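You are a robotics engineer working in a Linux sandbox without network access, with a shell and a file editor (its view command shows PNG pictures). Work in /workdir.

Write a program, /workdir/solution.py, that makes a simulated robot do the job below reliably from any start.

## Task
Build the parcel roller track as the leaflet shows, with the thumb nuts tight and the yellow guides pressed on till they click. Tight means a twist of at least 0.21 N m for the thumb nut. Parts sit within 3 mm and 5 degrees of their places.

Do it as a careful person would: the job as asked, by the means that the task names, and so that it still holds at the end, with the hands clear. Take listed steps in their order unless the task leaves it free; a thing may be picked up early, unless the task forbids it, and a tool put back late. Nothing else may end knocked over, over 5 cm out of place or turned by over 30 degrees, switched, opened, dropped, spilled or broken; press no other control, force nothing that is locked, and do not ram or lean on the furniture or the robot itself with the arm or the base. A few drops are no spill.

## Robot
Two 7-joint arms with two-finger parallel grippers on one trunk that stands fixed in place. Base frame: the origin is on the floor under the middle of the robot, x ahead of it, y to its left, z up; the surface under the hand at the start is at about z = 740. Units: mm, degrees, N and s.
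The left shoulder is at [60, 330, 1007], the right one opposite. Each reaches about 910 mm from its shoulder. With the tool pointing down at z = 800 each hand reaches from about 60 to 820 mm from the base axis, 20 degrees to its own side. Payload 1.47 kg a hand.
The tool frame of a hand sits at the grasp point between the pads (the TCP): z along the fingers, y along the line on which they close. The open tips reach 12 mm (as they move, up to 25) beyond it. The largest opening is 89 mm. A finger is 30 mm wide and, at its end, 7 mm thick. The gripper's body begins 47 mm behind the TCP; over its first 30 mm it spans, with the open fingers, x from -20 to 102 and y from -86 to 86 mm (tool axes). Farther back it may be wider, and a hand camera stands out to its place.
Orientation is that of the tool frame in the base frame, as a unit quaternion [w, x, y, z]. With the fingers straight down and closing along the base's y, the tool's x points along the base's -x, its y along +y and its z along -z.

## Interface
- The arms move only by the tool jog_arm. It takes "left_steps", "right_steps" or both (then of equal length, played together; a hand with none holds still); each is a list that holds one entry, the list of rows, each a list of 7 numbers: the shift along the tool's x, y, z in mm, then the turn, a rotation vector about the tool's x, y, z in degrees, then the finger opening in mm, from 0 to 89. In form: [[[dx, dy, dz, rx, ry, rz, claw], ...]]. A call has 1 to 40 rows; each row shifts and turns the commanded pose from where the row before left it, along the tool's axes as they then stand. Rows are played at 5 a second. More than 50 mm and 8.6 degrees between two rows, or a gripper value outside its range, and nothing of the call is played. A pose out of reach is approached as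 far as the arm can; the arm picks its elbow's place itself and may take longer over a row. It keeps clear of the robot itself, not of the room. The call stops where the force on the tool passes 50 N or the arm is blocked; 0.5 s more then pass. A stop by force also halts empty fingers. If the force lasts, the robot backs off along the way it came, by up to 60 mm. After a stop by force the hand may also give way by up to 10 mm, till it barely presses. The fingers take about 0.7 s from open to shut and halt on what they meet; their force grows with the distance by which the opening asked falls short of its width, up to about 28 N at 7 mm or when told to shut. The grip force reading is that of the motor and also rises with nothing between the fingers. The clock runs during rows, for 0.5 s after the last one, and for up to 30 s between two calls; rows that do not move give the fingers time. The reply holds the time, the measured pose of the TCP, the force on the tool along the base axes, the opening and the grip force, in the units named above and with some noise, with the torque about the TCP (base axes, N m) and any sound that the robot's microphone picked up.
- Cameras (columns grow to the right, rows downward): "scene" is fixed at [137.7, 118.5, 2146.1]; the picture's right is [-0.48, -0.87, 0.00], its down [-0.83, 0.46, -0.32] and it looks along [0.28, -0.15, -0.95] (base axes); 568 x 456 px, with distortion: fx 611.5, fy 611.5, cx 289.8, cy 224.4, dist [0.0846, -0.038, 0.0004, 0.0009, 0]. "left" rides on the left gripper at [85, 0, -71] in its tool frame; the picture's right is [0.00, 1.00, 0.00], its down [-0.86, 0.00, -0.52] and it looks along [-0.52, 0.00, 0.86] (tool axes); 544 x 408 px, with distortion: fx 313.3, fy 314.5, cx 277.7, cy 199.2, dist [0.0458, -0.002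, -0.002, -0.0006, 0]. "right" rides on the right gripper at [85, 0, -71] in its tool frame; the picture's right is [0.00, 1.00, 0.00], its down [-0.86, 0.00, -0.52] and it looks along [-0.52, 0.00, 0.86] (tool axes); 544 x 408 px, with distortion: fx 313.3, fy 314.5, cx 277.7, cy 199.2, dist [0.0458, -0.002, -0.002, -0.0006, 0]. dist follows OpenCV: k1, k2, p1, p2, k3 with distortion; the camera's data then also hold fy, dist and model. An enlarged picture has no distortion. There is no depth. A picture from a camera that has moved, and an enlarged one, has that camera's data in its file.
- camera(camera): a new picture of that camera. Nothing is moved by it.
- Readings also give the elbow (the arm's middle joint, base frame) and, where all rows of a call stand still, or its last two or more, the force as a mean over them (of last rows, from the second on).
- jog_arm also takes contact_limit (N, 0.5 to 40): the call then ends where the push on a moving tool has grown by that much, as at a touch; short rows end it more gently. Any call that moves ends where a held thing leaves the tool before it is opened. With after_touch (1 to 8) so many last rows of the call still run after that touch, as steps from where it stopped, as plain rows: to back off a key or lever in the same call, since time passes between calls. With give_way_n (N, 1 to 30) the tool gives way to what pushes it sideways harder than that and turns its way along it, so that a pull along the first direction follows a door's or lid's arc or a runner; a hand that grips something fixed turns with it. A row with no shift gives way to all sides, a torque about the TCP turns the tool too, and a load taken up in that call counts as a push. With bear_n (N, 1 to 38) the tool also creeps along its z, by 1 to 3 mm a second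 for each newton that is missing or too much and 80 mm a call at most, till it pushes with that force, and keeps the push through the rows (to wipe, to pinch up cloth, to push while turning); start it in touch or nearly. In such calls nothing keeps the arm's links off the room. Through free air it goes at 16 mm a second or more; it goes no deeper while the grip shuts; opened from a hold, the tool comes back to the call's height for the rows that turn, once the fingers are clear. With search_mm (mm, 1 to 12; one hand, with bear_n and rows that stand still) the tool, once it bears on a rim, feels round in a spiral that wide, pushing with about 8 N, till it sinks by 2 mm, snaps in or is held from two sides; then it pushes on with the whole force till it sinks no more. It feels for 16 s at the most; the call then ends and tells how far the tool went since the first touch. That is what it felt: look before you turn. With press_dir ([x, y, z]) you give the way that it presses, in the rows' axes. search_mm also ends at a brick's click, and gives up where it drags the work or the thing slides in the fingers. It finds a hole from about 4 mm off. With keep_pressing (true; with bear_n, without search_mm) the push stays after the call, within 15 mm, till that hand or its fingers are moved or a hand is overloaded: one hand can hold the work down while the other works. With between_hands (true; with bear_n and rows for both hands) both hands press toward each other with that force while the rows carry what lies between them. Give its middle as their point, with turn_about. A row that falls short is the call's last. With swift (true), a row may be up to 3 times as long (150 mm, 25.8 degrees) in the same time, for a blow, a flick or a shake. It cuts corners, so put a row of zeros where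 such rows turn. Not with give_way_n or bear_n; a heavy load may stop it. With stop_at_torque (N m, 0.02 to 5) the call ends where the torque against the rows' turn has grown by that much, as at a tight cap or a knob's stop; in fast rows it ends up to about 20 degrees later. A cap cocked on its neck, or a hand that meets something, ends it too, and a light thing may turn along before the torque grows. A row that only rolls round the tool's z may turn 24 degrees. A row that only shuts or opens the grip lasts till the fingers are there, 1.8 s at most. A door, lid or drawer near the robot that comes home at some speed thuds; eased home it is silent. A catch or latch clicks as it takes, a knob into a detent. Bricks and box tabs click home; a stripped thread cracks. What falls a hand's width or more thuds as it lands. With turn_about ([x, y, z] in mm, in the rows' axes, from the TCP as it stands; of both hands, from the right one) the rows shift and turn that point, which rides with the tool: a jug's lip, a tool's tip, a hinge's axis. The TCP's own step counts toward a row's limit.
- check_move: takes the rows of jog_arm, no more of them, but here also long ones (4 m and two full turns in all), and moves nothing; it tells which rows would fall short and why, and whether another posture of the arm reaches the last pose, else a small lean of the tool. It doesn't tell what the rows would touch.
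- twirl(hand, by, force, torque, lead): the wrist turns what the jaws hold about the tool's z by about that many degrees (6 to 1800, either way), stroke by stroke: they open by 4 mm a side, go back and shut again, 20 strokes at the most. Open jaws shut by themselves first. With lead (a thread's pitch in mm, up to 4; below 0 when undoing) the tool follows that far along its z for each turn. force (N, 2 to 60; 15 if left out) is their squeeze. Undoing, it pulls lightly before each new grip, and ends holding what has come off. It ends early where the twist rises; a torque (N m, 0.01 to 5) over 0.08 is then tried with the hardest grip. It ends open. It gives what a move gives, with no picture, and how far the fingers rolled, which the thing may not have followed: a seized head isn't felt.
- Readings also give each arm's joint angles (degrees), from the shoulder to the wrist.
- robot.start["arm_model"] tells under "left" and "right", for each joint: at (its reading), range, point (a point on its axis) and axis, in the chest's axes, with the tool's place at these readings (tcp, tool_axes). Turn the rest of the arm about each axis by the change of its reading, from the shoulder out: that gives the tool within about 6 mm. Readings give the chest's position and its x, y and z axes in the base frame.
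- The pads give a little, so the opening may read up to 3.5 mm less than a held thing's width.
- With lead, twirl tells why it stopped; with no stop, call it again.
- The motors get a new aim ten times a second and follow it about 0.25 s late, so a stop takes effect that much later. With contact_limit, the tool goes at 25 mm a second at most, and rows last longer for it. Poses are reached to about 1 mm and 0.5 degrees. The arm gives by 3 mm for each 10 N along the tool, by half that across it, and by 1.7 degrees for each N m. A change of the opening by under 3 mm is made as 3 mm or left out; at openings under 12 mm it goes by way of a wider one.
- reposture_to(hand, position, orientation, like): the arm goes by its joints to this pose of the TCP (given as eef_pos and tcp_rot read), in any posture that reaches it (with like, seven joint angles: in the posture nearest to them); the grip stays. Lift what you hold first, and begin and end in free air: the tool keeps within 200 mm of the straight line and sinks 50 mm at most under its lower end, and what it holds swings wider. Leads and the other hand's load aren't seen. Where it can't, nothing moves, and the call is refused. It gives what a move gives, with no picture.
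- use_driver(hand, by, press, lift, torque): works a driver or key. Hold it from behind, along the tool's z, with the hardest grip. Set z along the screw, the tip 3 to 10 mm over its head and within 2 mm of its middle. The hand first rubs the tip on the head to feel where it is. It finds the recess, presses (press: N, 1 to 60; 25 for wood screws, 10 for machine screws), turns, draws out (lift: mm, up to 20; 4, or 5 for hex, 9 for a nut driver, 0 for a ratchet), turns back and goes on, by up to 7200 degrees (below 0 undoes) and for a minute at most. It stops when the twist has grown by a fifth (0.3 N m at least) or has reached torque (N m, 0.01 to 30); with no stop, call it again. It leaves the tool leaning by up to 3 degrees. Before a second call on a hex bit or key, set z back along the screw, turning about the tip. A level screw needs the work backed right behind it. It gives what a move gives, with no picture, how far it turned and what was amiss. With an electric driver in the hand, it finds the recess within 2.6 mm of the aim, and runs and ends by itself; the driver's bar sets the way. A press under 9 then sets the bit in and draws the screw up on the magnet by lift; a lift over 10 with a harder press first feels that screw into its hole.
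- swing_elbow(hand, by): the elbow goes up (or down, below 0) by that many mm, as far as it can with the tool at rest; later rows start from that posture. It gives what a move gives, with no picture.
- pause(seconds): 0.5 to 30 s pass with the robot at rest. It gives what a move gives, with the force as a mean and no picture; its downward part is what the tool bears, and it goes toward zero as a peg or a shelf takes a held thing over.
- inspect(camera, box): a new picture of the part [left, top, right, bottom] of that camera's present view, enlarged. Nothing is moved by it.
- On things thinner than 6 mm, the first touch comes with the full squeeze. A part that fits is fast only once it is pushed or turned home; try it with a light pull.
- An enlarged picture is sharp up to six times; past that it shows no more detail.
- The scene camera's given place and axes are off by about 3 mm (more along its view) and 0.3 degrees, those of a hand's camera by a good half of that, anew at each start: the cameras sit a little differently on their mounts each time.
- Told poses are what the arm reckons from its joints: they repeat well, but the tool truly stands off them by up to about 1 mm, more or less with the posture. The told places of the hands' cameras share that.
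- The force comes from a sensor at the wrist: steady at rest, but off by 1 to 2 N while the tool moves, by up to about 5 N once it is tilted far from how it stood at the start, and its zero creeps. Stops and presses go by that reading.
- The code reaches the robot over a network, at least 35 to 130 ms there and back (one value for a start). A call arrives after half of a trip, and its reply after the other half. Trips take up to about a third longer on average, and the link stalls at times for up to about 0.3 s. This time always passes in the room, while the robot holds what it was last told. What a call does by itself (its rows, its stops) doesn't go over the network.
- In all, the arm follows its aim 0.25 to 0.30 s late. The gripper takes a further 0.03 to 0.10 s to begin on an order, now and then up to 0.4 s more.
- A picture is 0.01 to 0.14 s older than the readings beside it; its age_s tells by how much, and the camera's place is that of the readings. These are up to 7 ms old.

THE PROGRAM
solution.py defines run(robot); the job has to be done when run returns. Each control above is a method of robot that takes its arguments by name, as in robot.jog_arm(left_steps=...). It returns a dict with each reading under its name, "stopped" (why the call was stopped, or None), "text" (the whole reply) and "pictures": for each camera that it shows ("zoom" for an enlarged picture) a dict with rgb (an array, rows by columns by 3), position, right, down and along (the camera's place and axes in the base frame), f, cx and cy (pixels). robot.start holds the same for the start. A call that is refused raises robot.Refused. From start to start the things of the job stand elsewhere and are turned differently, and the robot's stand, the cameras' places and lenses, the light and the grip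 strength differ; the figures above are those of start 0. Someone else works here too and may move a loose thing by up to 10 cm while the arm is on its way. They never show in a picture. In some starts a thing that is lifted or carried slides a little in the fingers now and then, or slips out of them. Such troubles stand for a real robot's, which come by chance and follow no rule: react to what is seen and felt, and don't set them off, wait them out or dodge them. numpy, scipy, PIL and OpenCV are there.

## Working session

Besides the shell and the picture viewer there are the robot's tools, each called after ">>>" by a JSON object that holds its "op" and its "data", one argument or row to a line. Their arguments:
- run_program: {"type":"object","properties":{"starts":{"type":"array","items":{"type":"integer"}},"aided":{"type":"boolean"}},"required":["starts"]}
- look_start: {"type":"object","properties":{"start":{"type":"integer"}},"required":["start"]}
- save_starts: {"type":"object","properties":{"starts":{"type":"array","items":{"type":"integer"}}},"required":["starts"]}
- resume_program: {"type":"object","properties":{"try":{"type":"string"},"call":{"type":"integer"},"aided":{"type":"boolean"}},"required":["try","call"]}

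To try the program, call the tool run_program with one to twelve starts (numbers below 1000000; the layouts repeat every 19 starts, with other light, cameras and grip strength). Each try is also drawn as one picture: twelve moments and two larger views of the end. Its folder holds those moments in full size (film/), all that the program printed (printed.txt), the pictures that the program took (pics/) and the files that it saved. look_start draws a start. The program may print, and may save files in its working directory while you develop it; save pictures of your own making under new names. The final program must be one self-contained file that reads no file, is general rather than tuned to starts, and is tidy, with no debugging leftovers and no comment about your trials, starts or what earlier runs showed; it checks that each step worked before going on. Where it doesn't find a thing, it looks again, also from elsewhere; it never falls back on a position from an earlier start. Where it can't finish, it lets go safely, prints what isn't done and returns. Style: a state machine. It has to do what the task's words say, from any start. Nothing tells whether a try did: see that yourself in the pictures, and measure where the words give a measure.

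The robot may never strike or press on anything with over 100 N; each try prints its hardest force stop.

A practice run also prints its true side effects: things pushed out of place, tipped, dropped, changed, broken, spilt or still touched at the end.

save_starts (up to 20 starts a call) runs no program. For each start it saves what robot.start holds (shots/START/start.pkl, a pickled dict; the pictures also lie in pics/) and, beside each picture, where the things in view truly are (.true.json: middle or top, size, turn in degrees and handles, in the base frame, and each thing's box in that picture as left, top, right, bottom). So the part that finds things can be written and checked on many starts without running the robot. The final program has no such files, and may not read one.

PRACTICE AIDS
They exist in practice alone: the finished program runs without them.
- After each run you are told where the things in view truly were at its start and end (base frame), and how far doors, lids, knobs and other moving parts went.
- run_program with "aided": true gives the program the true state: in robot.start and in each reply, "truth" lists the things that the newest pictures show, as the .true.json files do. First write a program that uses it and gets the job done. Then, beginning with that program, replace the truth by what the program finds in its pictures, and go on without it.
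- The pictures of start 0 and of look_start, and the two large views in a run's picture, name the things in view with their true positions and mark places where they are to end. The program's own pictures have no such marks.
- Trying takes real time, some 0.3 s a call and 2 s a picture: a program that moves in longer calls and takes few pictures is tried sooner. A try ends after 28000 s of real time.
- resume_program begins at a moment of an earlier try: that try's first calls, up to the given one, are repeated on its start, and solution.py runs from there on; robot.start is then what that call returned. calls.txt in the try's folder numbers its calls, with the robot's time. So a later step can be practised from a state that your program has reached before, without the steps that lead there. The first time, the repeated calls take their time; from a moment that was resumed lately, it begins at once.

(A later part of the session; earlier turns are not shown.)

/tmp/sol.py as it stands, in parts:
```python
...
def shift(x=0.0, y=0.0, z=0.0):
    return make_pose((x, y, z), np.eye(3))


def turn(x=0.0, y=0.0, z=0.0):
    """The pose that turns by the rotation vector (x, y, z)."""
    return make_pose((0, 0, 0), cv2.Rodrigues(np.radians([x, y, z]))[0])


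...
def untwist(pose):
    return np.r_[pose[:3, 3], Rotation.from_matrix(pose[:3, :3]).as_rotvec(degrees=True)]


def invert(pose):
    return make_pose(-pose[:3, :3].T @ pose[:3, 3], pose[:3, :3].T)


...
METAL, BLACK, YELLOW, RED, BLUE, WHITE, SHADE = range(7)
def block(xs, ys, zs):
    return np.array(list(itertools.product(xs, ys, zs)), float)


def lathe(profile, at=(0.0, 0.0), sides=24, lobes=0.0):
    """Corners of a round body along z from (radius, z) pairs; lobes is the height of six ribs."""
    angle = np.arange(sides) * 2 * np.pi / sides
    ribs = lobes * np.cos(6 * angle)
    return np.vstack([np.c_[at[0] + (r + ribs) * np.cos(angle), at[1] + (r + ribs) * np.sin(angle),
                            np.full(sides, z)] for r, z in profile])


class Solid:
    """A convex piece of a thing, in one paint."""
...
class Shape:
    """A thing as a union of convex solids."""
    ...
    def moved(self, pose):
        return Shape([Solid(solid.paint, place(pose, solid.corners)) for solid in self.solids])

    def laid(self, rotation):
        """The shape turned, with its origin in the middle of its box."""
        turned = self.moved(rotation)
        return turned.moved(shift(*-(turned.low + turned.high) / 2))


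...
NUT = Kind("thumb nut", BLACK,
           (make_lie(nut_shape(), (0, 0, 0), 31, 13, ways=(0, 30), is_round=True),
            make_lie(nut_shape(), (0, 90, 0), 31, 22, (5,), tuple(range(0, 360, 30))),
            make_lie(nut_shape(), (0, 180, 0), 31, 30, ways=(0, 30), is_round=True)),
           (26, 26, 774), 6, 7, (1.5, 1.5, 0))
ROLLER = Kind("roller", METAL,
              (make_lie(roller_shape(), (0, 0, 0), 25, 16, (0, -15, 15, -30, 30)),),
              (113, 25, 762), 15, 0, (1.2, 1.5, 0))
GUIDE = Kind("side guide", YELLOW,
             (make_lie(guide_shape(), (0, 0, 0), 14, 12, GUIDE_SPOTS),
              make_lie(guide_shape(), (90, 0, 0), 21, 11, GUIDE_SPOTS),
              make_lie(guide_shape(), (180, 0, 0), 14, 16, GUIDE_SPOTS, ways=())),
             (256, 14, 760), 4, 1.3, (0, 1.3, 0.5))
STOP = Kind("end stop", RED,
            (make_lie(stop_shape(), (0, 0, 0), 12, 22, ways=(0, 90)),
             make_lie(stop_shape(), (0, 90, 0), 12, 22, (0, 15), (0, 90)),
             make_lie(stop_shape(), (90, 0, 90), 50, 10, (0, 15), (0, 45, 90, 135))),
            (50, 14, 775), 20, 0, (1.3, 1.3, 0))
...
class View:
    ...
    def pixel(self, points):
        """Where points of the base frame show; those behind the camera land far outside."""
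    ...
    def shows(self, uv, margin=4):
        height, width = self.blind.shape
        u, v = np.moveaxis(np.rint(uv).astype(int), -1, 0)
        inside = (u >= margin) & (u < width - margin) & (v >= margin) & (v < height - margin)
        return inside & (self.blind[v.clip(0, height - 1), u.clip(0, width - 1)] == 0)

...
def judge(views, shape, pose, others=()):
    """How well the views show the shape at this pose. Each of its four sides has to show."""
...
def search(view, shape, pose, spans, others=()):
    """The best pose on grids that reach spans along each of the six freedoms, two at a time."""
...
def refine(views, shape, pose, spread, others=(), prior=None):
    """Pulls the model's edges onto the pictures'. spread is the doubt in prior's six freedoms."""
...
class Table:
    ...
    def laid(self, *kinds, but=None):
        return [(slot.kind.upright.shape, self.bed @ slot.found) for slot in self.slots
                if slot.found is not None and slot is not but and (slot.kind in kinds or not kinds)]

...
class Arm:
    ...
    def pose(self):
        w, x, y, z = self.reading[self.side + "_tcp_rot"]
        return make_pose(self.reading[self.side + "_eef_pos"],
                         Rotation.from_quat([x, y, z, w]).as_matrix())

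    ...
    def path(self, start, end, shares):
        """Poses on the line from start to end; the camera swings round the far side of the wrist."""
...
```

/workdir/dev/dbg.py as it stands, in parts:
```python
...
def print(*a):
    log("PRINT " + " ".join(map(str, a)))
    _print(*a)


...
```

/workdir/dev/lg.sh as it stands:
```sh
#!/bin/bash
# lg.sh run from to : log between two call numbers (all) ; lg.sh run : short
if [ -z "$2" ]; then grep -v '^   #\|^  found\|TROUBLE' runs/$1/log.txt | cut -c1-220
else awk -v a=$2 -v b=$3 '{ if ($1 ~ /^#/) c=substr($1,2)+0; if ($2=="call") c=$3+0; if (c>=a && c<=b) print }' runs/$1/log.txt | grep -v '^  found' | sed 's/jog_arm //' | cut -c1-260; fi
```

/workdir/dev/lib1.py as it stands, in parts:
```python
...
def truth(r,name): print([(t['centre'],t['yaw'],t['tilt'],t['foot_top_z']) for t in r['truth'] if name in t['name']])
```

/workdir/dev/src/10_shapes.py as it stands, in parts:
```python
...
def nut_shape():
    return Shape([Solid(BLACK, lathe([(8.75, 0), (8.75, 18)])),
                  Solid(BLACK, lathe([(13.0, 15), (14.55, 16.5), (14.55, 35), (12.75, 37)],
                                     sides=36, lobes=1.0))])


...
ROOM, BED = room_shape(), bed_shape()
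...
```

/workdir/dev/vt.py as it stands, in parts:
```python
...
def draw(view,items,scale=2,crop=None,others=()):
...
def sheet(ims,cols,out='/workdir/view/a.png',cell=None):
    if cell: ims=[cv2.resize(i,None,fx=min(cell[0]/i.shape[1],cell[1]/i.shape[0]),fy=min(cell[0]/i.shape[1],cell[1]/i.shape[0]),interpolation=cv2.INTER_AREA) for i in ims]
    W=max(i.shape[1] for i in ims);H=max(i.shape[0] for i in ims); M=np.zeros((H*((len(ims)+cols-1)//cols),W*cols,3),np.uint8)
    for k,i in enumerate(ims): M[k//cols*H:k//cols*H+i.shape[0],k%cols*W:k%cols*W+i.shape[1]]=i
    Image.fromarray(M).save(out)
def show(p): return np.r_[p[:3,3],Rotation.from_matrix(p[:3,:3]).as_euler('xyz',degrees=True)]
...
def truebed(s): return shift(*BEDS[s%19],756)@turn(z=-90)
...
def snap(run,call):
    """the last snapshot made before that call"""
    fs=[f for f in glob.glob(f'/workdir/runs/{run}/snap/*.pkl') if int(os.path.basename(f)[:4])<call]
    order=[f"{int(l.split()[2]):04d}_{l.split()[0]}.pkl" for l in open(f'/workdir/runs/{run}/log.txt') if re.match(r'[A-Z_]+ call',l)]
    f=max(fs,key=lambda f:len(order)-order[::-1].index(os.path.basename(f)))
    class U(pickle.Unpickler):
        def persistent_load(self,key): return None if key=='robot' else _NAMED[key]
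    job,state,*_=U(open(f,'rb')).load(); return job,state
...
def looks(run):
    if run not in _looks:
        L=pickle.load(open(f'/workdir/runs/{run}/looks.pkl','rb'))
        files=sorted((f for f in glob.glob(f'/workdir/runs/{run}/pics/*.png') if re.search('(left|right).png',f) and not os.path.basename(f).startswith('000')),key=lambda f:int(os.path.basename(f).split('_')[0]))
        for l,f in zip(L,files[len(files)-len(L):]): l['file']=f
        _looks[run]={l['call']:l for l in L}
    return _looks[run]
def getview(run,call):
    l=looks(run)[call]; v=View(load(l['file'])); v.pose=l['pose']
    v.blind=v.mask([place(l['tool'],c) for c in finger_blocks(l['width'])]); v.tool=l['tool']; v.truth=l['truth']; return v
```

View /workdir/view/a.png

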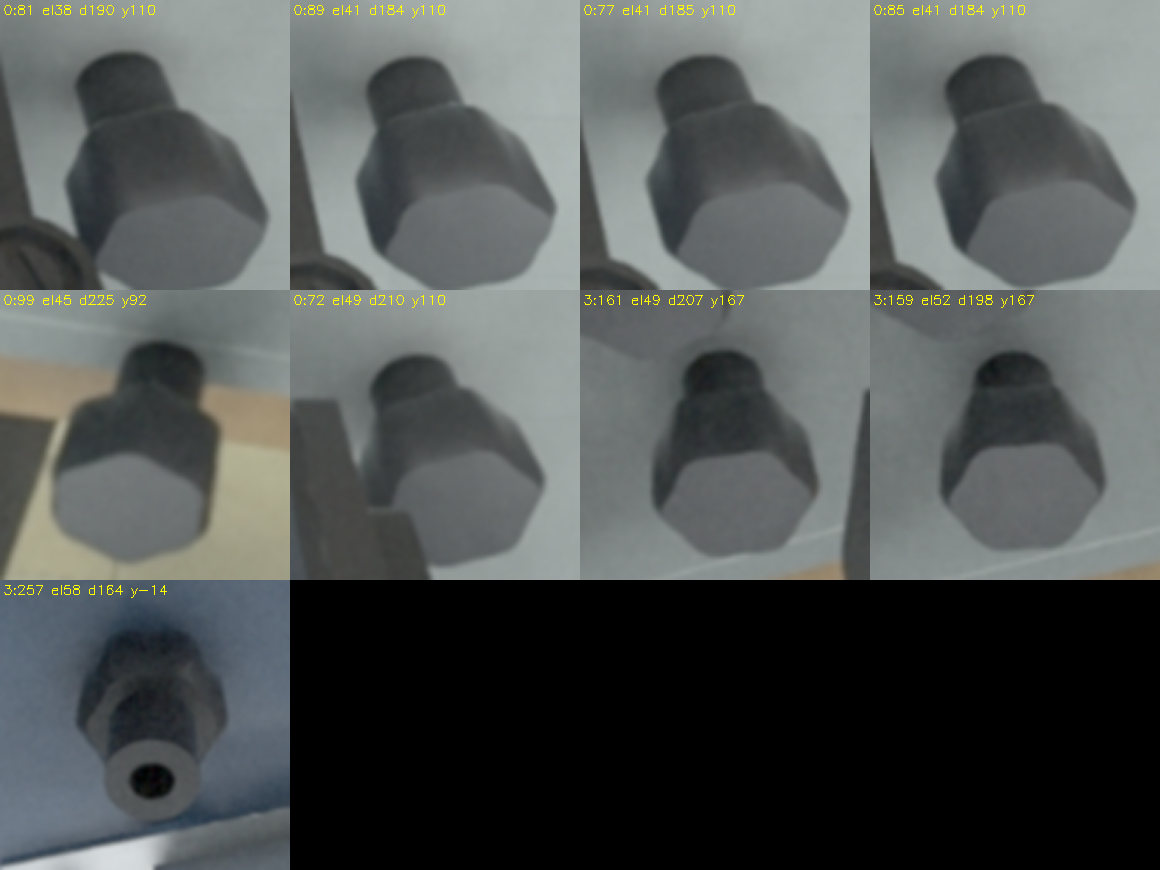

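```bash
cd /workdir; dev/lg.sh 018_start3 0 300 | sed 's/stopped in row.*/STOP/' | grep '^  held\|^  laid\|PRINT\|^PLACE\|calib' | cut -c1-150 | head -40;  dev/lg.sh 018_start3 238 258 | sed 's/stopped in row.*/STOP/' | cut -c1-220
cat > /tmp/n.py <<'E'
import sys; sys.path.insert(0,'/workdir/dev')
from vt import *
from scipy.optimize import minimize
D=[]
for run in('018_start0','018_start3'):
  for call,l in looks(run).items():
    v=getview(run,call)
    for t in v.truth['things'] if isinstance(v.truth,dict) else v.truth:
        if t['name']=='thumb nut' and t['tilt']==0 and t['centre'][2]<769:
            c=np.array(t['centre']); d=c-v.pose[:3,3]; dist=np.linalg.norm(d); uv=v.pixel(c)
            if dist<260 and v.shows(uv,45) and v.shows(v.pixel(c+block((-20,20),(-20,20),(-18,18)))).all(): D.append((v,shift(c[0],c[1],767.5)@turn(z=t['yaw']),np.degrees(np.arcsin(-d[2]/dist))))
print(len(D),sorted(round(d[2]) for d in D))
D=sorted(D,key=lambda d:d[2]); D=D[:8]+D[8::max(1,len(D)//8)]
def mk(p):
    rn,r1,z1,r2,z2,z3,r4,lob,ph=p
    return Shape([Solid(BLACK, lathe([(rn, 0), (rn, 20)])),Solid(BLACK, lathe([(r1, z1), (r2, z2), (r2, z3), (r4, 37)],sides=36, lobes=lob))]).moved(shift(z=-18.5)@turn(z=ph))
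def score(p):
    sh=mk(p); m=[refine([v],sh,P,(1,1,.3,.05,.05,.5)).match for v,P,e in D]; return np.mean(m)
p=np.array([8.75,13,15,14.55,16.5,35,12.75,1.0,0]); print(score(p),score(p+[0,0,0,0,0,0,0,0,30]))
p=np.array([8.5,11.5,15,14.55,28,35,13,1.0,0]); 
if score(p+[0,0,0,0,0,0,0,0,30])>score(p): p[-1]=30
best=score(p); steps=np.array([.5,1,1.5,.4,3,1.5,.6,.3,0])
for it in range(3):
    for i in range(8):
        for s in(1,-1):
            while True:
                q=p.copy(); q[i]+=s*steps[i]
                if q[5]>36.8 or q[4]>=q[5]: break
                sc=score(q)
                if sc>best: best,p=sc,q
                else: break
    print(round(best,3),p,flush=True); steps/=2
E
time python /tmp/n.py
```

```text
  calibrate right match 0.82/48 [0.13, 0.58, -1.57, 0.0, -0.0, -0.04]
PLACE call 21 t=33 cpu=10 slot 1 rail
  held match 0.63/68 change [0.1, 0.5, -4.5, -0.0, -3.4, 0.1] pose [699.8, 31.6, 795.4, -0.3, -3.4, 90.4]
  held match 0.67/68 change [-0.1, 0.0, 1.7, -0.0, -1.7, -0.1] pose [699.3, 31.0, 802.4, 0.2, -1.6, 90.3]
  held match 0.83/66 change [-0.1, -0.4, 2.8, -0.0, 2.5, -0.1] pose [700.4, 29.0, 803.7, 0.2, 2.7, 90.0]
  laid rail match 0.62/224 off-home [0.8, 0.9, 0.0, -0.0, 0.1, -0.1] misfit [1.2 0.  0.1]
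PLACE call 43 t=72 cpu=12 slot 2 rail
  held match 0.67/62 change [-0.0, 0.3, 0.8, 0.0, 0.2, 0.0] pose [569.2, 30.5, 802.0, 0.2, 0.2, 89.7]
  laid rail match 0.66/225 off-home [0.3, 0.3, -0.0, 0.0, 0.1, 0.1] misfit [ 0.5 -0.   0.2]
  laid rail match 0.65/217 off-home [0.8, 0.8, 0.2, 0.0, 0.1, -0.1] misfit [1.1 0.2 0.1]
  laid rail match 0.75/185 off-home [0.4, 0.4, 0.1, -0.0, 0.1, 0.1] misfit [0.6 0.1 0.1]
PLACE call 59 t=99 cpu=14 slot 3 thumb nut
  held match 0.55/47 change [0.4, 0.0, 0.9, 0.0, -0.1, -0.0] pose [700.8, -121.3, 802.6, -0.1, -0.2, 30.0]
  laid thumb nut match 0.76/43 off-home [0.2, 0.1, 6.6, -0.0, -0.3, -0.2] misfit [0.2 6.6 0.3]
PLACE call 109 t=261 cpu=16 slot 4 thumb nut
  held match 0.36/48 change [-3.0, 0.0, -3.4, 0.0, -3.0, 0.0] pose [565.6, -123.7, 799.1, 0.0, -2.9, 30.0]
  held match 0.40/49 change [-0.9, -0.1, -0.5, -0.0, -3.4, 0.0] pose [567.4, -123.0, 801.1, 0.0, -3.5, 30.0]
  laid thumb nut match 0.79/43 off-home [0.1, -0.1, 7.1, -0.0, -0.3, -26.5] misfit [0.2 7.1 0.3]
  calibrate left match 0.80/48 [-0.71, 1.02, -1.64, -0.0, 0.0, 0.02]
PLACE call 164 t=423 cpu=19 slot 5 thumb nut
  held match 0.55/45 change [1.2, 0.1, 2.3, 0.0, 2.1, 0.0] pose [702.1, 180.6, 804.0, 0.1, 2.3, -30.1]
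  laid thumb nut match 0.70/43 off-home [-0.2, -0.2, 6.6, -0.0, 0.4, 0.1] misfit [0.2 6.6 0.4]
PLACE call 214 t=583 cpu=22 slot 6 thumb nut
  held match 0.36/29 change [5.3, -0.1, 5.0, -0.0, 9.7, -0.0] pose [573.2, 182.0, 807.2, 0.1, 9.7, -0.3]
PRINT Trouble in PLACE: the thumb nut has slid too far in the fingers
  held match 0.38/32 change [-0.4, 0.1, -0.4, 0.0, -2.2, -0.0] pose [461.6, 8.6, 792.6, 0.1, -2.2, -44.8]
PLACE call 229 t=605 cpu=25 slot 6 thumb nut
  held match 0.39/50 change [3.1, 0.0, -3.7, 0.0, 5.1, 0.0] pose [565.2, 183.2, 797.7, -0.2, 5.3, 149.7]
  held match 0.41/49 change [0.3, 0.1, 0.1, 0.0, 0.0, 0.0] pose [568.1, 181.7, 802.1, -0.1, 0.0, 149.7]
  laid thumb nut match 0.05/43 off-home [0.0, 0.2, 7.0, 0.0, 0.0, 0.0] NONE
PRINT The thumb nut does not sit in its place; it is taken again.
PLACE call 260 t=646 cpu=33 slot 6 thumb nut
  held match 0.26/39 change [0.0, 0.0, 0.0, 0.0, 0.0, 0.0] pose [568.4, 181.5, 801.4, -0.2, 0.1, -30.1]
PRINT Trouble in PLACE: the thumb nut is not in the fingers as it was
  held match 0.21/39 change [0.0, 0.0, 0.0, 0.0, 0.0, 0.0] pose [461.7, 7.9, 792.4, -0.1, -0.0, -44.8]
PRINT Trouble in SET_DOWN: the thumb nut is not in the fingers as it was
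PLACE call 287 t=695 cpu=43 slot 6 thumb nut
  held match 0.24/46 change [0.0, 0.0, 0.0, 0.0, 0.0, 0.0] pose [568.2, 181.4, 801.4, 0.1, -0.1, -30.6]
PRINT Trouble in PLACE: the thumb nut is not in the fingers as it was
   #238 t=617.4 l n=2  p=[576.0, 177.5, 821.5] F=[-0.5, 0.3, -0.7] T=[-0.05, -0.07, -0.01] w=36.7  
CHECK call 238 t=617 cpu=25 slot 6 thumb nut
   #239 t=619.9 l n=9  p=[540.0, 198.4, 862.9] F=[-0.4, 0.6, -0.9] T=[-0.11, -0.08, -0.02] w=88.8  
   #240 camera left
  track match 0.59/154 change [0.1, 0.46, -0.14, 0.0, -0.0, 0.02] bed [633.9, 29.5, 756.0, 0.0, 0.0, -90.2]
  laid thumb nut match 0.05/43 off-home [0.0, 0.2, 7.0, 0.0, 0.0, 0.0] NONE
PRINT The thumb nut does not sit in its place; it is taken again.
SURVEY call 240 t=620 cpu=26 slot 6 thumb nut
   #241 t=623.8 l n=15  p=[259.9, 519.6, 999.4] F=[-0.6, 0.1, -1.0] T=[-0.03, -0.1, -0.01] w=88.8  
   #242 t=625.0 reposture_to r n=0  p=[259.8, -520.6, 999.7] F=[0.5, -0.2, -0.1] T=[0.04, 0.08, -0.01] w=88.8  
   #243 t=626.2 reposture_to l n=0  p=[259.7, 519.8, 999.8] F=[-0.6, 0.3, -0.8] T=[-0.05, -0.09, -0.02] w=88.8  
   #244 camera scene
CHOOSE call 253 t=626 cpu=30 slot 6 thumb nut
LOOK call 253 t=626 cpu=30 slot 6 thumb nut
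  plan SET_DOWN left cost 7.8 open 51.0 tool-in-part [13.7, -0.0, 10.3, 180.0, -45.0, -180.0] grip [618.4, 159.6, 784.8, 180.0, -45.0, -83.4] goal [461.9, 8.4, 764.6, 45.1, -90.0, 0.0] slack 175,185
   #254 t=637.7 l n=21  p=[616.8, 178.6, 851.5] F=[-0.1, 0.7, -0.6] T=[-0.14, -0.02, -0.01] w=88.8  
   #255 camera left
  closely thumb nut lie 0 match 0.67/28 [621.5, 144.9, 757.0, -0.0, 0.1, -44.7] from [621.5, 144.9, 756.9, -0.0, 0.1, -43.8]
APPROACH call 255 t=638 cpu=33 slot 6 thumb nut
  plan PLACE left cost 0.2 open 51.0 tool-in-part [0.0, 0.0, 29.9, 180.0, 0.0, 0.0] grip [621.5, 144.9, 786.8, 180.0, 0.1, -14.7] goal [568.4, 181.7, 785.5, 0.0, -0.0, -30.2] slack 123,183
   #256 t=642.0 l n=12  p=[621.4, 145.4, 839.9] F=[-0.5, 0.3, -0.5] T=[-0.06, -0.07, -0.02] w=50.9  
   #257 camera left
  closely thumb nut lie 0 match 0.62/56 [621.5, 144.8, 757.5, 0.0, 0.2, -44.2] from [621.2, 144.9, 757.0, 0.0, 0.1, -43.7]
GRIP call 257 t=642 cpu=33 slot 6 thumb nut
   #258 t=643.4 l n=3  p=[621.3, 144.7, 805.1] F=[-0.6, 0.3, -0.9] T=[-0.07, -0.09, -0.02] w=50.9  
25 [37, 45, 52, 61, 61, 61, 61, 61, 61, 61, 61, 61, 61, 64, 64, 64, 65, 65, 65, 65, 65, 65, 68, 75, 82]
0.3173866250954666 0.5438909032916318
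0.649 [ 8.5  12.5  16.5  14.95 25.   33.5  13.6   1.   30.  ]
0.655 [ 8.5  12.5  17.25 14.95 23.5  33.5  13.6   0.85 30.  ]
0.668 [ 8.62 13.   18.   14.95 23.5  33.88 13.45  0.78 30.  ]
real	0m12.495s
user	0m12.430s
sys	0m0.183s
```

```bash
cd /workdir; python - <<'E'
p='dev/src/10_shapes.py'; s=open(p).read()
s=s.replace('''    return Shape([Solid(BLACK, lathe([(8.75, 0), (8.75, 18)])),
                  Solid(BLACK, lathe([(13.0, 15), (14.55, 16.5), (14.55, 35), (12.75, 37)],
                                     sides=36, lobes=1.0))])''','''    return Shape([Solid(BLACK, lathe([(8.6, 0), (8.6, 20)])),
                  Solid(BLACK, lathe([(12.7, 17.5), (14.85, 23.5), (14.85, 33.7), (13.5, 37)],
                                     sides=36, lobes=0.8))])''')
open(p,'w').write(s)
E
cat > /tmp/b.py <<'E'
import sys; sys.path.insert(0,'/workdir/dev')
from vt import *
run='018_start0'; v=getview(run,14); T=truebed(0)
prior=shift(641.1,-119.2,756)@turn(z=-89.9)
print(judge([v],BED,T).match)
r=search(v,BED,prior,(12,12,0,0,0,3)); print(show(r),judge([v],BED,r).match)
f=refine([v],BED,r,(0.5, 0.5, 0.2, 0.01, 0.01, 0.2),(),prior); print(show(f.pose),f.match)
f=refine([v],BED,r,(5, 5, 1, 0.01, 0.01, 2),(),prior); print(show(f.pose),f.match)
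sheet([draw(v,[(BED,r)],2)],1)
E
python /tmp/b.py
```

```text
0.6317364475075654
[ 635.65 -120.41  756.      0.      0.    -89.9 ] 0.5913483656213666
[ 637.6  -119.82  756.02   -0.     -0.    -90.4 ] 0.33887128251811954
[ 635.11 -120.22  755.41   -0.     -0.    -89.94] 0.6534232719783618
```

```bash
cd /workdir; cat > /tmp/b2.py <<'E'
import sys; sys.path.insert(0,'/workdir/dev')
from vt import *
for run in sys.argv[1:]:
  T=truebed(int(run.split('start')[1]))
  for call,l in looks(run).items():
    job,state=snap(run,call)
    if state.name not in('PLACE','CHECK','REVIEW','FIND_BED'): continue
    v=getview(run,call); tb=job.table
    track=tb.track if tb else BED
    others=tb.laid(NUT,ROLLER,GUIDE,STOP) if tb else []
    if job.held is not None: others.append((job.part.lie.shape,v.tool@job.held))
    out=[]
    for sp in((2,2,.2,.01,.01,.5),(2,2,1,.01,.01,.5),(2,2,1,.15,.15,.5)):
        f=refine([v],track,T,sp,others); out.append(f'{f.match:.2f} {untwist(invert(T)@f.pose).round(1)}')
    print(call,l['side'][0],state.name[:3],job.slot.kind.name[:4] if job.slot else '',round(f.amount),*out,sep=' | ')
E
python /tmp/b2.py 018_start0 018_start3
```

```text
14 | r | FIN |  | 207 | 0.65 [ 0.1  0.2 -0.1 -0.  -0.   0.1] | 0.65 [ 0.2  0.1 -0.6 -0.  -0.   0.1] | 0.66 [ 0.2  0.1 -0.6 -0.  -0.   0.1]
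23 | r | PLA | rail | 61 | 0.65 [ 0.1 -0.4 -0.   0.   0.   0.3] | 0.67 [ 0.2 -0.4 -0.2  0.   0.   0.4] | 0.67 [ 0.2 -0.4 -0.2  0.   0.   0.4]
27 | r | PLA | rail | 61 | 0.66 [ 0.2 -0.7 -0.   0.   0.   0.4] | 0.68 [ 0.3 -0.8 -0.3  0.   0.   0.4] | 0.68 [ 0.3 -0.8 -0.3  0.   0.   0.4]
31 | r | PLA | rail | 64 | 0.61 [-0.1 -0.1 -0.   0.   0.   0.3] | 0.65 [ 0.1 -0.2 -0.5  0.   0.   0.4] | 0.66 [ 0.  -0.2 -0.5  0.   0.   0.4]
35 | r | PLA | rail | 61 | 0.63 [ 0.  -0.3 -0.1  0.   0.   0.3] | 0.68 [ 0.2 -0.4 -0.5  0.   0.   0.4] | 0.68 [ 0.2 -0.4 -0.5  0.   0.   0.4]
39 | r | PLA | rail | 70 | 0.69 [ 0.1 -0.6 -0.   0.   0.   0.3] | 0.70 [ 0.2 -0.6 -0.3  0.   0.   0.3] | 0.71 [ 0.2 -0.6 -0.3  0.1  0.   0.3]
44 | r | CHE | rail | 175 | 0.53 [ 0.1  0.4 -0.1 -0.  -0.   0. ] | 0.55 [-0.   0.2 -0.5 -0.   0.   0.1] | 0.56 [-0.   0.2 -0.5 -0.   0.   0.1]
53 | r | PLA | rail | 118 | 0.71 [ 0.  -0.5 -0.3 -0.   0.  -0. ] | 0.73 [ 0.3 -0.4 -0.6 -0.  -0.   0. ] | 0.73 [ 0.3 -0.3 -0.6 -0.1 -0.  -0. ]
77 | l | PLA | rail | 131 | 0.63 [-1.2  0.7  0.  -0.   0.   0.1] | 0.63 [-1.2  0.6  0.1 -0.   0.   0.1] | 0.64 [-1.1  0.6  0.2 -0.1  0.   0.1]
81 | l | PLA | rail | 118 | 0.67 [-1.5  0.7  0.1  0.   0.   0.1] | 0.68 [-1.3  0.5  0.4 -0.   0.   0.1] | 0.68 [-1.3  0.5  0.4 -0.1  0.   0.1]
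85 | l | PLA | rail | 133 | 0.60 [-1.3  0.8  0.1 -0.   0.   0.1] | 0.61 [-1.3  0.7  0.2 -0.   0.   0.2] | 0.61 [-1.2  0.7  0.3 -0.   0.   0.2]
89 | l | PLA | rail | 119 | 0.61 [-1.4  0.9  0.  -0.   0.   0.1] | 0.62 [-1.3  0.8  0.1 -0.  -0.   0.1] | 0.62 [-1.3  0.8  0.2 -0.1 -0.   0.1]
94 | l | CHE | rail | 174 | 0.70 [ 0.5 -0.1  0.   0.  -0.   0.1] | 0.70 [ 0.5 -0.1  0.1  0.  -0.   0.1] | 0.70 [ 0.5 -0.1  0.1  0.  -0.   0.1]
96 | l | REV | rail | 594 | 0.68 [ 0.8 -0.   0.2 -0.  -0.   0.1] | 0.68 [ 0.8 -0.   0.3 -0.  -0.   0.1] | 0.69 [ 0.7  0.   0.3 -0.  -0.1  0.1]
106 | r | PLA | thum | 247 | 0.64 [ 0.3  0.9 -0.3 -0.   0.  -0. ] | 0.66 [ 0.3  0.5 -0.8 -0.   0.   0. ] | 0.67 [ 0.2  0.5 -0.7 -0.   0.1  0. ]
111 | r | CHE | thum | 290 | 0.68 [ 0.2  0.5 -0.2  0.   0.   0. ] | 0.68 [ 0.2  0.4 -0.5  0.   0.   0. ] | 0.69 [ 0.2  0.5 -0.3  0.   0.1  0. ]
157 | r | PLA | thum | 163 | 0.67 [-0.3  1.   0.4 -0.  -0.  -0.1] | 0.70 [-0.3  1.2  1.   0.   0.  -0. ] | 0.70 [-0.3  1.2  1.   0.   0.  -0.1]
162 | r | CHE | thum | 176 | 0.69 [-0.2  1.   0.2 -0.  -0.  -0.2] | 0.72 [-0.1  1.   0.7  0.   0.  -0.2] | 0.72 [-0.1  1.   0.7  0.   0.  -0.2]
208 | l | PLA | thum | 148 | 0.69 [ 0.1 -0.1  0.1  0.   0.  -0.1] | 0.69 [ 0.1 -0.   0.3  0.  -0.  -0.1] | 0.69 [ 0.1  0.   0.3  0.  -0.  -0.1]
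213 | l | CHE | thum | 206 | 0.59 [ 0.1 -0.5  0.1 -0.   0.  -0.1] | 0.59 [ 0.1 -0.4  0.2 -0.   0.  -0.1] | 0.59 [ 0.1 -0.4  0.2 -0.  -0.  -0.1]
258 | l | PLA | thum | 124 | 0.67 [-0.5 -0.4 -0.   0.  -0.  -0.1] | 0.67 [-0.5 -0.4 -0.   0.  -0.  -0.1] | 0.67 [-0.5 -0.4 -0.   0.  -0.  -0.1]
273 | l | PLA | thum | 122 | 0.68 [-0.2 -0.5  0.   0.   0.  -0.1] | 0.67 [-0.2 -0.5  0.1  0.   0.  -0.1] | 0.67 [-0.2 -0.5  0.1  0.   0.  -0.1]
14 | r | FIN |  | 215 | 0.70 [-0.6 -0.2  0.1 -0.   0.   0. ] | 0.71 [-0.7 -0.1  0.3 -0.   0.   0. ] | 0.71 [-0.6 -0.1  0.3 -0.   0.   0. ]
23 | r | PLA | rail | 55 | 0.61 [ 0.6 -0.9  0.1  0.  -0.  -0. ] | 0.61 [ 0.4 -0.9  0.7  0.   0.   0.1] | 0.61 [ 0.4 -0.9  0.7  0.   0.   0.1]
27 | r | PLA | rail | 65 | 0.58 [ 0.6 -0.9  0.1  0.  -0.  -0. ] | 0.62 [ 0.2 -0.7  0.9  0.   0.   0.1] | 0.62 [ 0.2 -0.7  0.9  0.   0.   0.1]
31 | r | PLA | rail | 65 | 0.58 [ 0.1 -0.4  0.   0.  -0.   0. ] | 0.60 [-0.2 -0.4  0.7  0.   0.   0.1] | 0.60 [-0.2 -0.4  0.7  0.   0.   0.1]
36 | r | CHE | rail | 175 | 0.67 [-0.3 -0.2  0.2 -0.   0.   0.1] | 0.68 [-0.4 -0.1  0.6 -0.   0.   0.1] | 0.68 [-0.4 -0.1  0.6 -0.   0.   0.1]
45 | r | PLA | rail | 120 | 0.74 [ 0.1 -0.4  0.1  0.  -0.   0.1] | 0.75 [-0.1 -0.5  0.3 -0.  -0.   0.1] | 0.76 [-0.1 -0.5  0.3 -0.  -0.1  0.1]
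50 | r | CHE | rail | 173 | 0.72 [-0.4 -0.1  0.1 -0.   0.  -0. ] | 0.72 [-0.4 -0.1  0.3  0.   0.  -0. ] | 0.72 [-0.4 -0.1  0.3  0.   0.  -0. ]
52 | r | REV | rail | 591 | 0.70 [-0.5 -0.1  0.1  0.   0.   0. ] | 0.70 [-0.6 -0.1  0.2  0.   0.   0. ] | 0.71 [-0.5 -0.1  0.2  0.   0.1  0. ]
61 | r | PLA | thum | 178 | 0.71 [-0.5 -0.2  0.2 -0.  -0.   0.1] | 0.73 [-0.4 -0.1  0.5 -0.   0.   0.1] | 0.73 [-0.5 -0.1  0.5 -0.   0.1  0.1]
66 | r | CHE | thum | 255 | 0.71 [-0.3 -0.8  0.2 -0.  -0.   0. ] | 0.72 [-0.2 -0.7  0.5  0.   0.   0. ] | 0.72 [-0.2 -0.7  0.6  0.   0.  -0. ]
111 | r | PLA | thum | 161 | 0.75 [-0.2 -0.7  0.2 -0.  -0.  -0.2] | 0.75 [-0.2 -0.6  0.3  0.   0.  -0.2] | 0.76 [-0.2 -0.6  0.5  0.   0.1 -0.2]
115 | r | PLA | thum | 163 | 0.74 [-0.1 -0.4  0.2 -0.  -0.  -0.2] | 0.74 [-0.1 -0.4  0.3  0.   0.  -0.2] | 0.74 [-0.1 -0.4  0.3  0.   0.  -0.2]
120 | r | CHE | thum | 154 | 0.71 [-0.1 -0.9  0.   0.   0.  -0.2] | 0.71 [-0.1 -0.9  0.1  0.   0.  -0.2] | 0.71 [-0.1 -0.9  0.2  0.   0.  -0.2]
166 | l | PLA | thum | 164 | 0.71 [ 0.3 -1.1 -0.   0.  -0.  -0.3] | 0.71 [ 0.3 -1.2 -0.1  0.  -0.  -0.3] | 0.72 [ 0.3 -1.   0.1  0.1 -0.1 -0.3]
171 | l | CHE | thum | 212 | 0.62 [ 0.1 -1.5 -0.1  0.  -0.  -0.2] | 0.62 [ 0.2 -1.5 -0.4  0.  -0.  -0.2] | 0.62 [ 0.2 -1.5 -0.3  0.1 -0.  -0.2]
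216 | l | PLA | thum | 138 | 0.67 [ 0.5 -1.6  0.1  0.   0.  -0.1] | 0.67 [ 0.5 -1.5  0.3  0.  -0.  -0.1] | 0.67 [ 0.5 -1.5  0.3  0.   0.  -0.1]
231 | l | PLA | thum | 127 | 0.66 [ 0.5 -1.4  0.   0.  -0.  -0.2] | 0.66 [ 0.6 -1.3  0.1  0.  -0.  -0.2] | 0.66 [ 0.6 -1.3  0.2  0.  -0.  -0.2]
235 | l | PLA | thum | 131 | 0.71 [ 0.4 -1.5  0.1 -0.   0.  -0.2] | 0.72 [ 0.4 -1.4  0.4  0.  -0.  -0.2] | 0.72 [ 0.4 -1.4  0.4  0.  -0.  -0.2]
240 | l | CHE | thum | 130 | 0.58 [ 0.4 -1.  -0.   0.   0.  -0.1] | 0.58 [ 0.4 -1.  -0.   0.   0.  -0.1] | 0.57 [ 0.4 -1.  -0.   0.   0.  -0.1]
262 | l | PLA | thum | 125 | 0.66 [ 0.3 -1.6 -0.   0.  -0.  -0.2] | 0.67 [ 0.3 -1.6 -0.   0.  -0.  -0.2] | 0.66 [ 0.3 -1.6  0.   0.  -0.  -0.2]
289 | l | PLA | thum | 123 | 0.67 [ 0.3 -1.6  0.   0.   0.  -0.2] | 0.67 [ 0.3 -1.5  0.2  0.  -0.  -0.2] | 0.68 [ 0.3 -1.5  0.2  0.  -0.  -0.2]
```

```bash
cd /workdir; for r in 018_start0 018_start3; do grep -B3 'n=2 .*w=4[12]\.' runs/$r/log.txt | grep -B1 -A1 'n=12' | cut -c1-140 | sed 's/jog_arm //'; done | grep -v '^--' | tail -26
```

```text
   #145 t=308.9 r n=12  p=[700.8, -272.7, 812.7] F=[-1.3, -0.4, 2.2] T=[0.0, -0.06, 0.1] w=30.8  
   #146 t=313.0 r n=12  p=[701.3, -271.9, 812.3] F=[1.5, 0.3, -0.2] T=[-0.04, -0.02, 0.27] w=30.8  
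   #147 t=316.9 r n=12  p=[701.2, -271.8, 812.2] F=[-0.9, 0.0, 0.9] T=[-0.06, -0.09, 0.54] w=30.8  
   #148 t=318.1 r n=2  p=[701.2, -271.8, 812.2] F=[0.0, 0.1, 0.0] T=[0.0, -0.01, 0.01] w=42.4  
   #195 t=470.3 r n=12  p=[569.3, -271.9, 812.5] F=[1.4, -0.6, -0.2] T=[0.18, 0.22, -0.02] w=30.8  
   #196 t=474.4 r n=12  p=[569.0, -272.4, 812.2] F=[-1.5, -1.9, -0.1] T=[-0.08, -0.01, 0.2] w=30.4  
   #197 t=478.3 r n=12  p=[569.4, -271.6, 813.0] F=[-2.3, 1.1, 1.4] T=[0.06, 0.09, 0.49] w=30.8  
   #198 t=479.6 r n=2  p=[569.7, -272.3, 813.2] F=[0.0, 0.2, -0.3] T=[-0.01, -0.01, 0.01] w=42.4  
   #246 t=638.7 l n=12  p=[699.3, 32.0, 812.1] F=[-2.5, 1.1, -0.1] T=[-0.08, 0.21, -0.03] w=31.2  
   #247 t=642.5 l n=12  p=[699.3, 32.2, 812.6] F=[-2.9, 1.8, 0.2] T=[-0.11, 0.16, 0.23] w=30.0  
   #248 t=646.4 l n=12  p=[699.5, 32.7, 812.8] F=[-3.8, 2.9, 2.5] T=[0.02, 0.3, 0.49] w=31.2  
   #249 t=648.5 l n=2  p=[699.5, 32.8, 811.6] F=[0.1, 0.5, -0.3] T=[-0.06, 0.01, 0.0] w=41.5  
   #99 t=241.0 r n=12  p=[699.8, -122.3, 812.6] F=[-0.5, -0.6, -0.2] T=[0.05, 0.0, -0.04] w=30.7  
   #100 t=244.8 r n=12  p=[699.5, -123.0, 811.6] F=[-1.0, -2.1, -0.3] T=[-0.13, -0.05, 0.16] w=30.5  
   #101 t=248.6 r n=12  p=[699.9, -121.9, 812.5] F=[4.1, 1.7, -0.1] T=[0.09, 0.04, 0.41] w=30.7  
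   #102 t=249.8 r n=2  p=[700.1, -122.6, 812.3] F=[0.2, -0.2, -0.3] T=[0.04, 0.02, -0.01] w=42.5  
   #153 t=398.7 r n=12  p=[567.0, -122.3, 812.2] F=[0.1, 0.0, -0.2] T=[0.04, 0.01, -0.03] w=30.7  
   #154 t=402.5 r n=12  p=[566.9, -122.2, 812.9] F=[0.2, -1.2, 3.1] T=[0.01, 0.0, 0.21] w=30.5  
   #155 t=406.3 r n=12  p=[567.0, -121.8, 812.5] F=[-0.2, -0.7, 1.2] T=[0.14, 0.12, 0.49] w=30.7  
   #156 t=407.6 r n=2  p=[566.9, -121.8, 812.4] F=[0.4, -0.1, -0.2] T=[0.03, 0.04, 0.0] w=42.5  
   #204 t=559.9 l n=12  p=[699.7, 181.6, 811.9] F=[0.0, 0.1, -0.7] T=[-0.06, -0.06, -0.05] w=30.7  
   #205 t=564.5 l n=12  p=[699.8, 181.5, 813.0] F=[-0.7, 0.4, -0.8] T=[-0.06, -0.08, 0.04] w=30.7  
   #206 t=568.3 l n=12  p=[700.7, 182.6, 813.3] F=[1.0, 1.3, 0.4] T=[0.12, 0.07, 0.47] w=30.7  
   #207 t=569.9 l n=2  p=[700.7, 182.6, 813.2] F=[-0.4, 0.3, -0.7] T=[-0.06, -0.05, -0.01] w=42.5  
```

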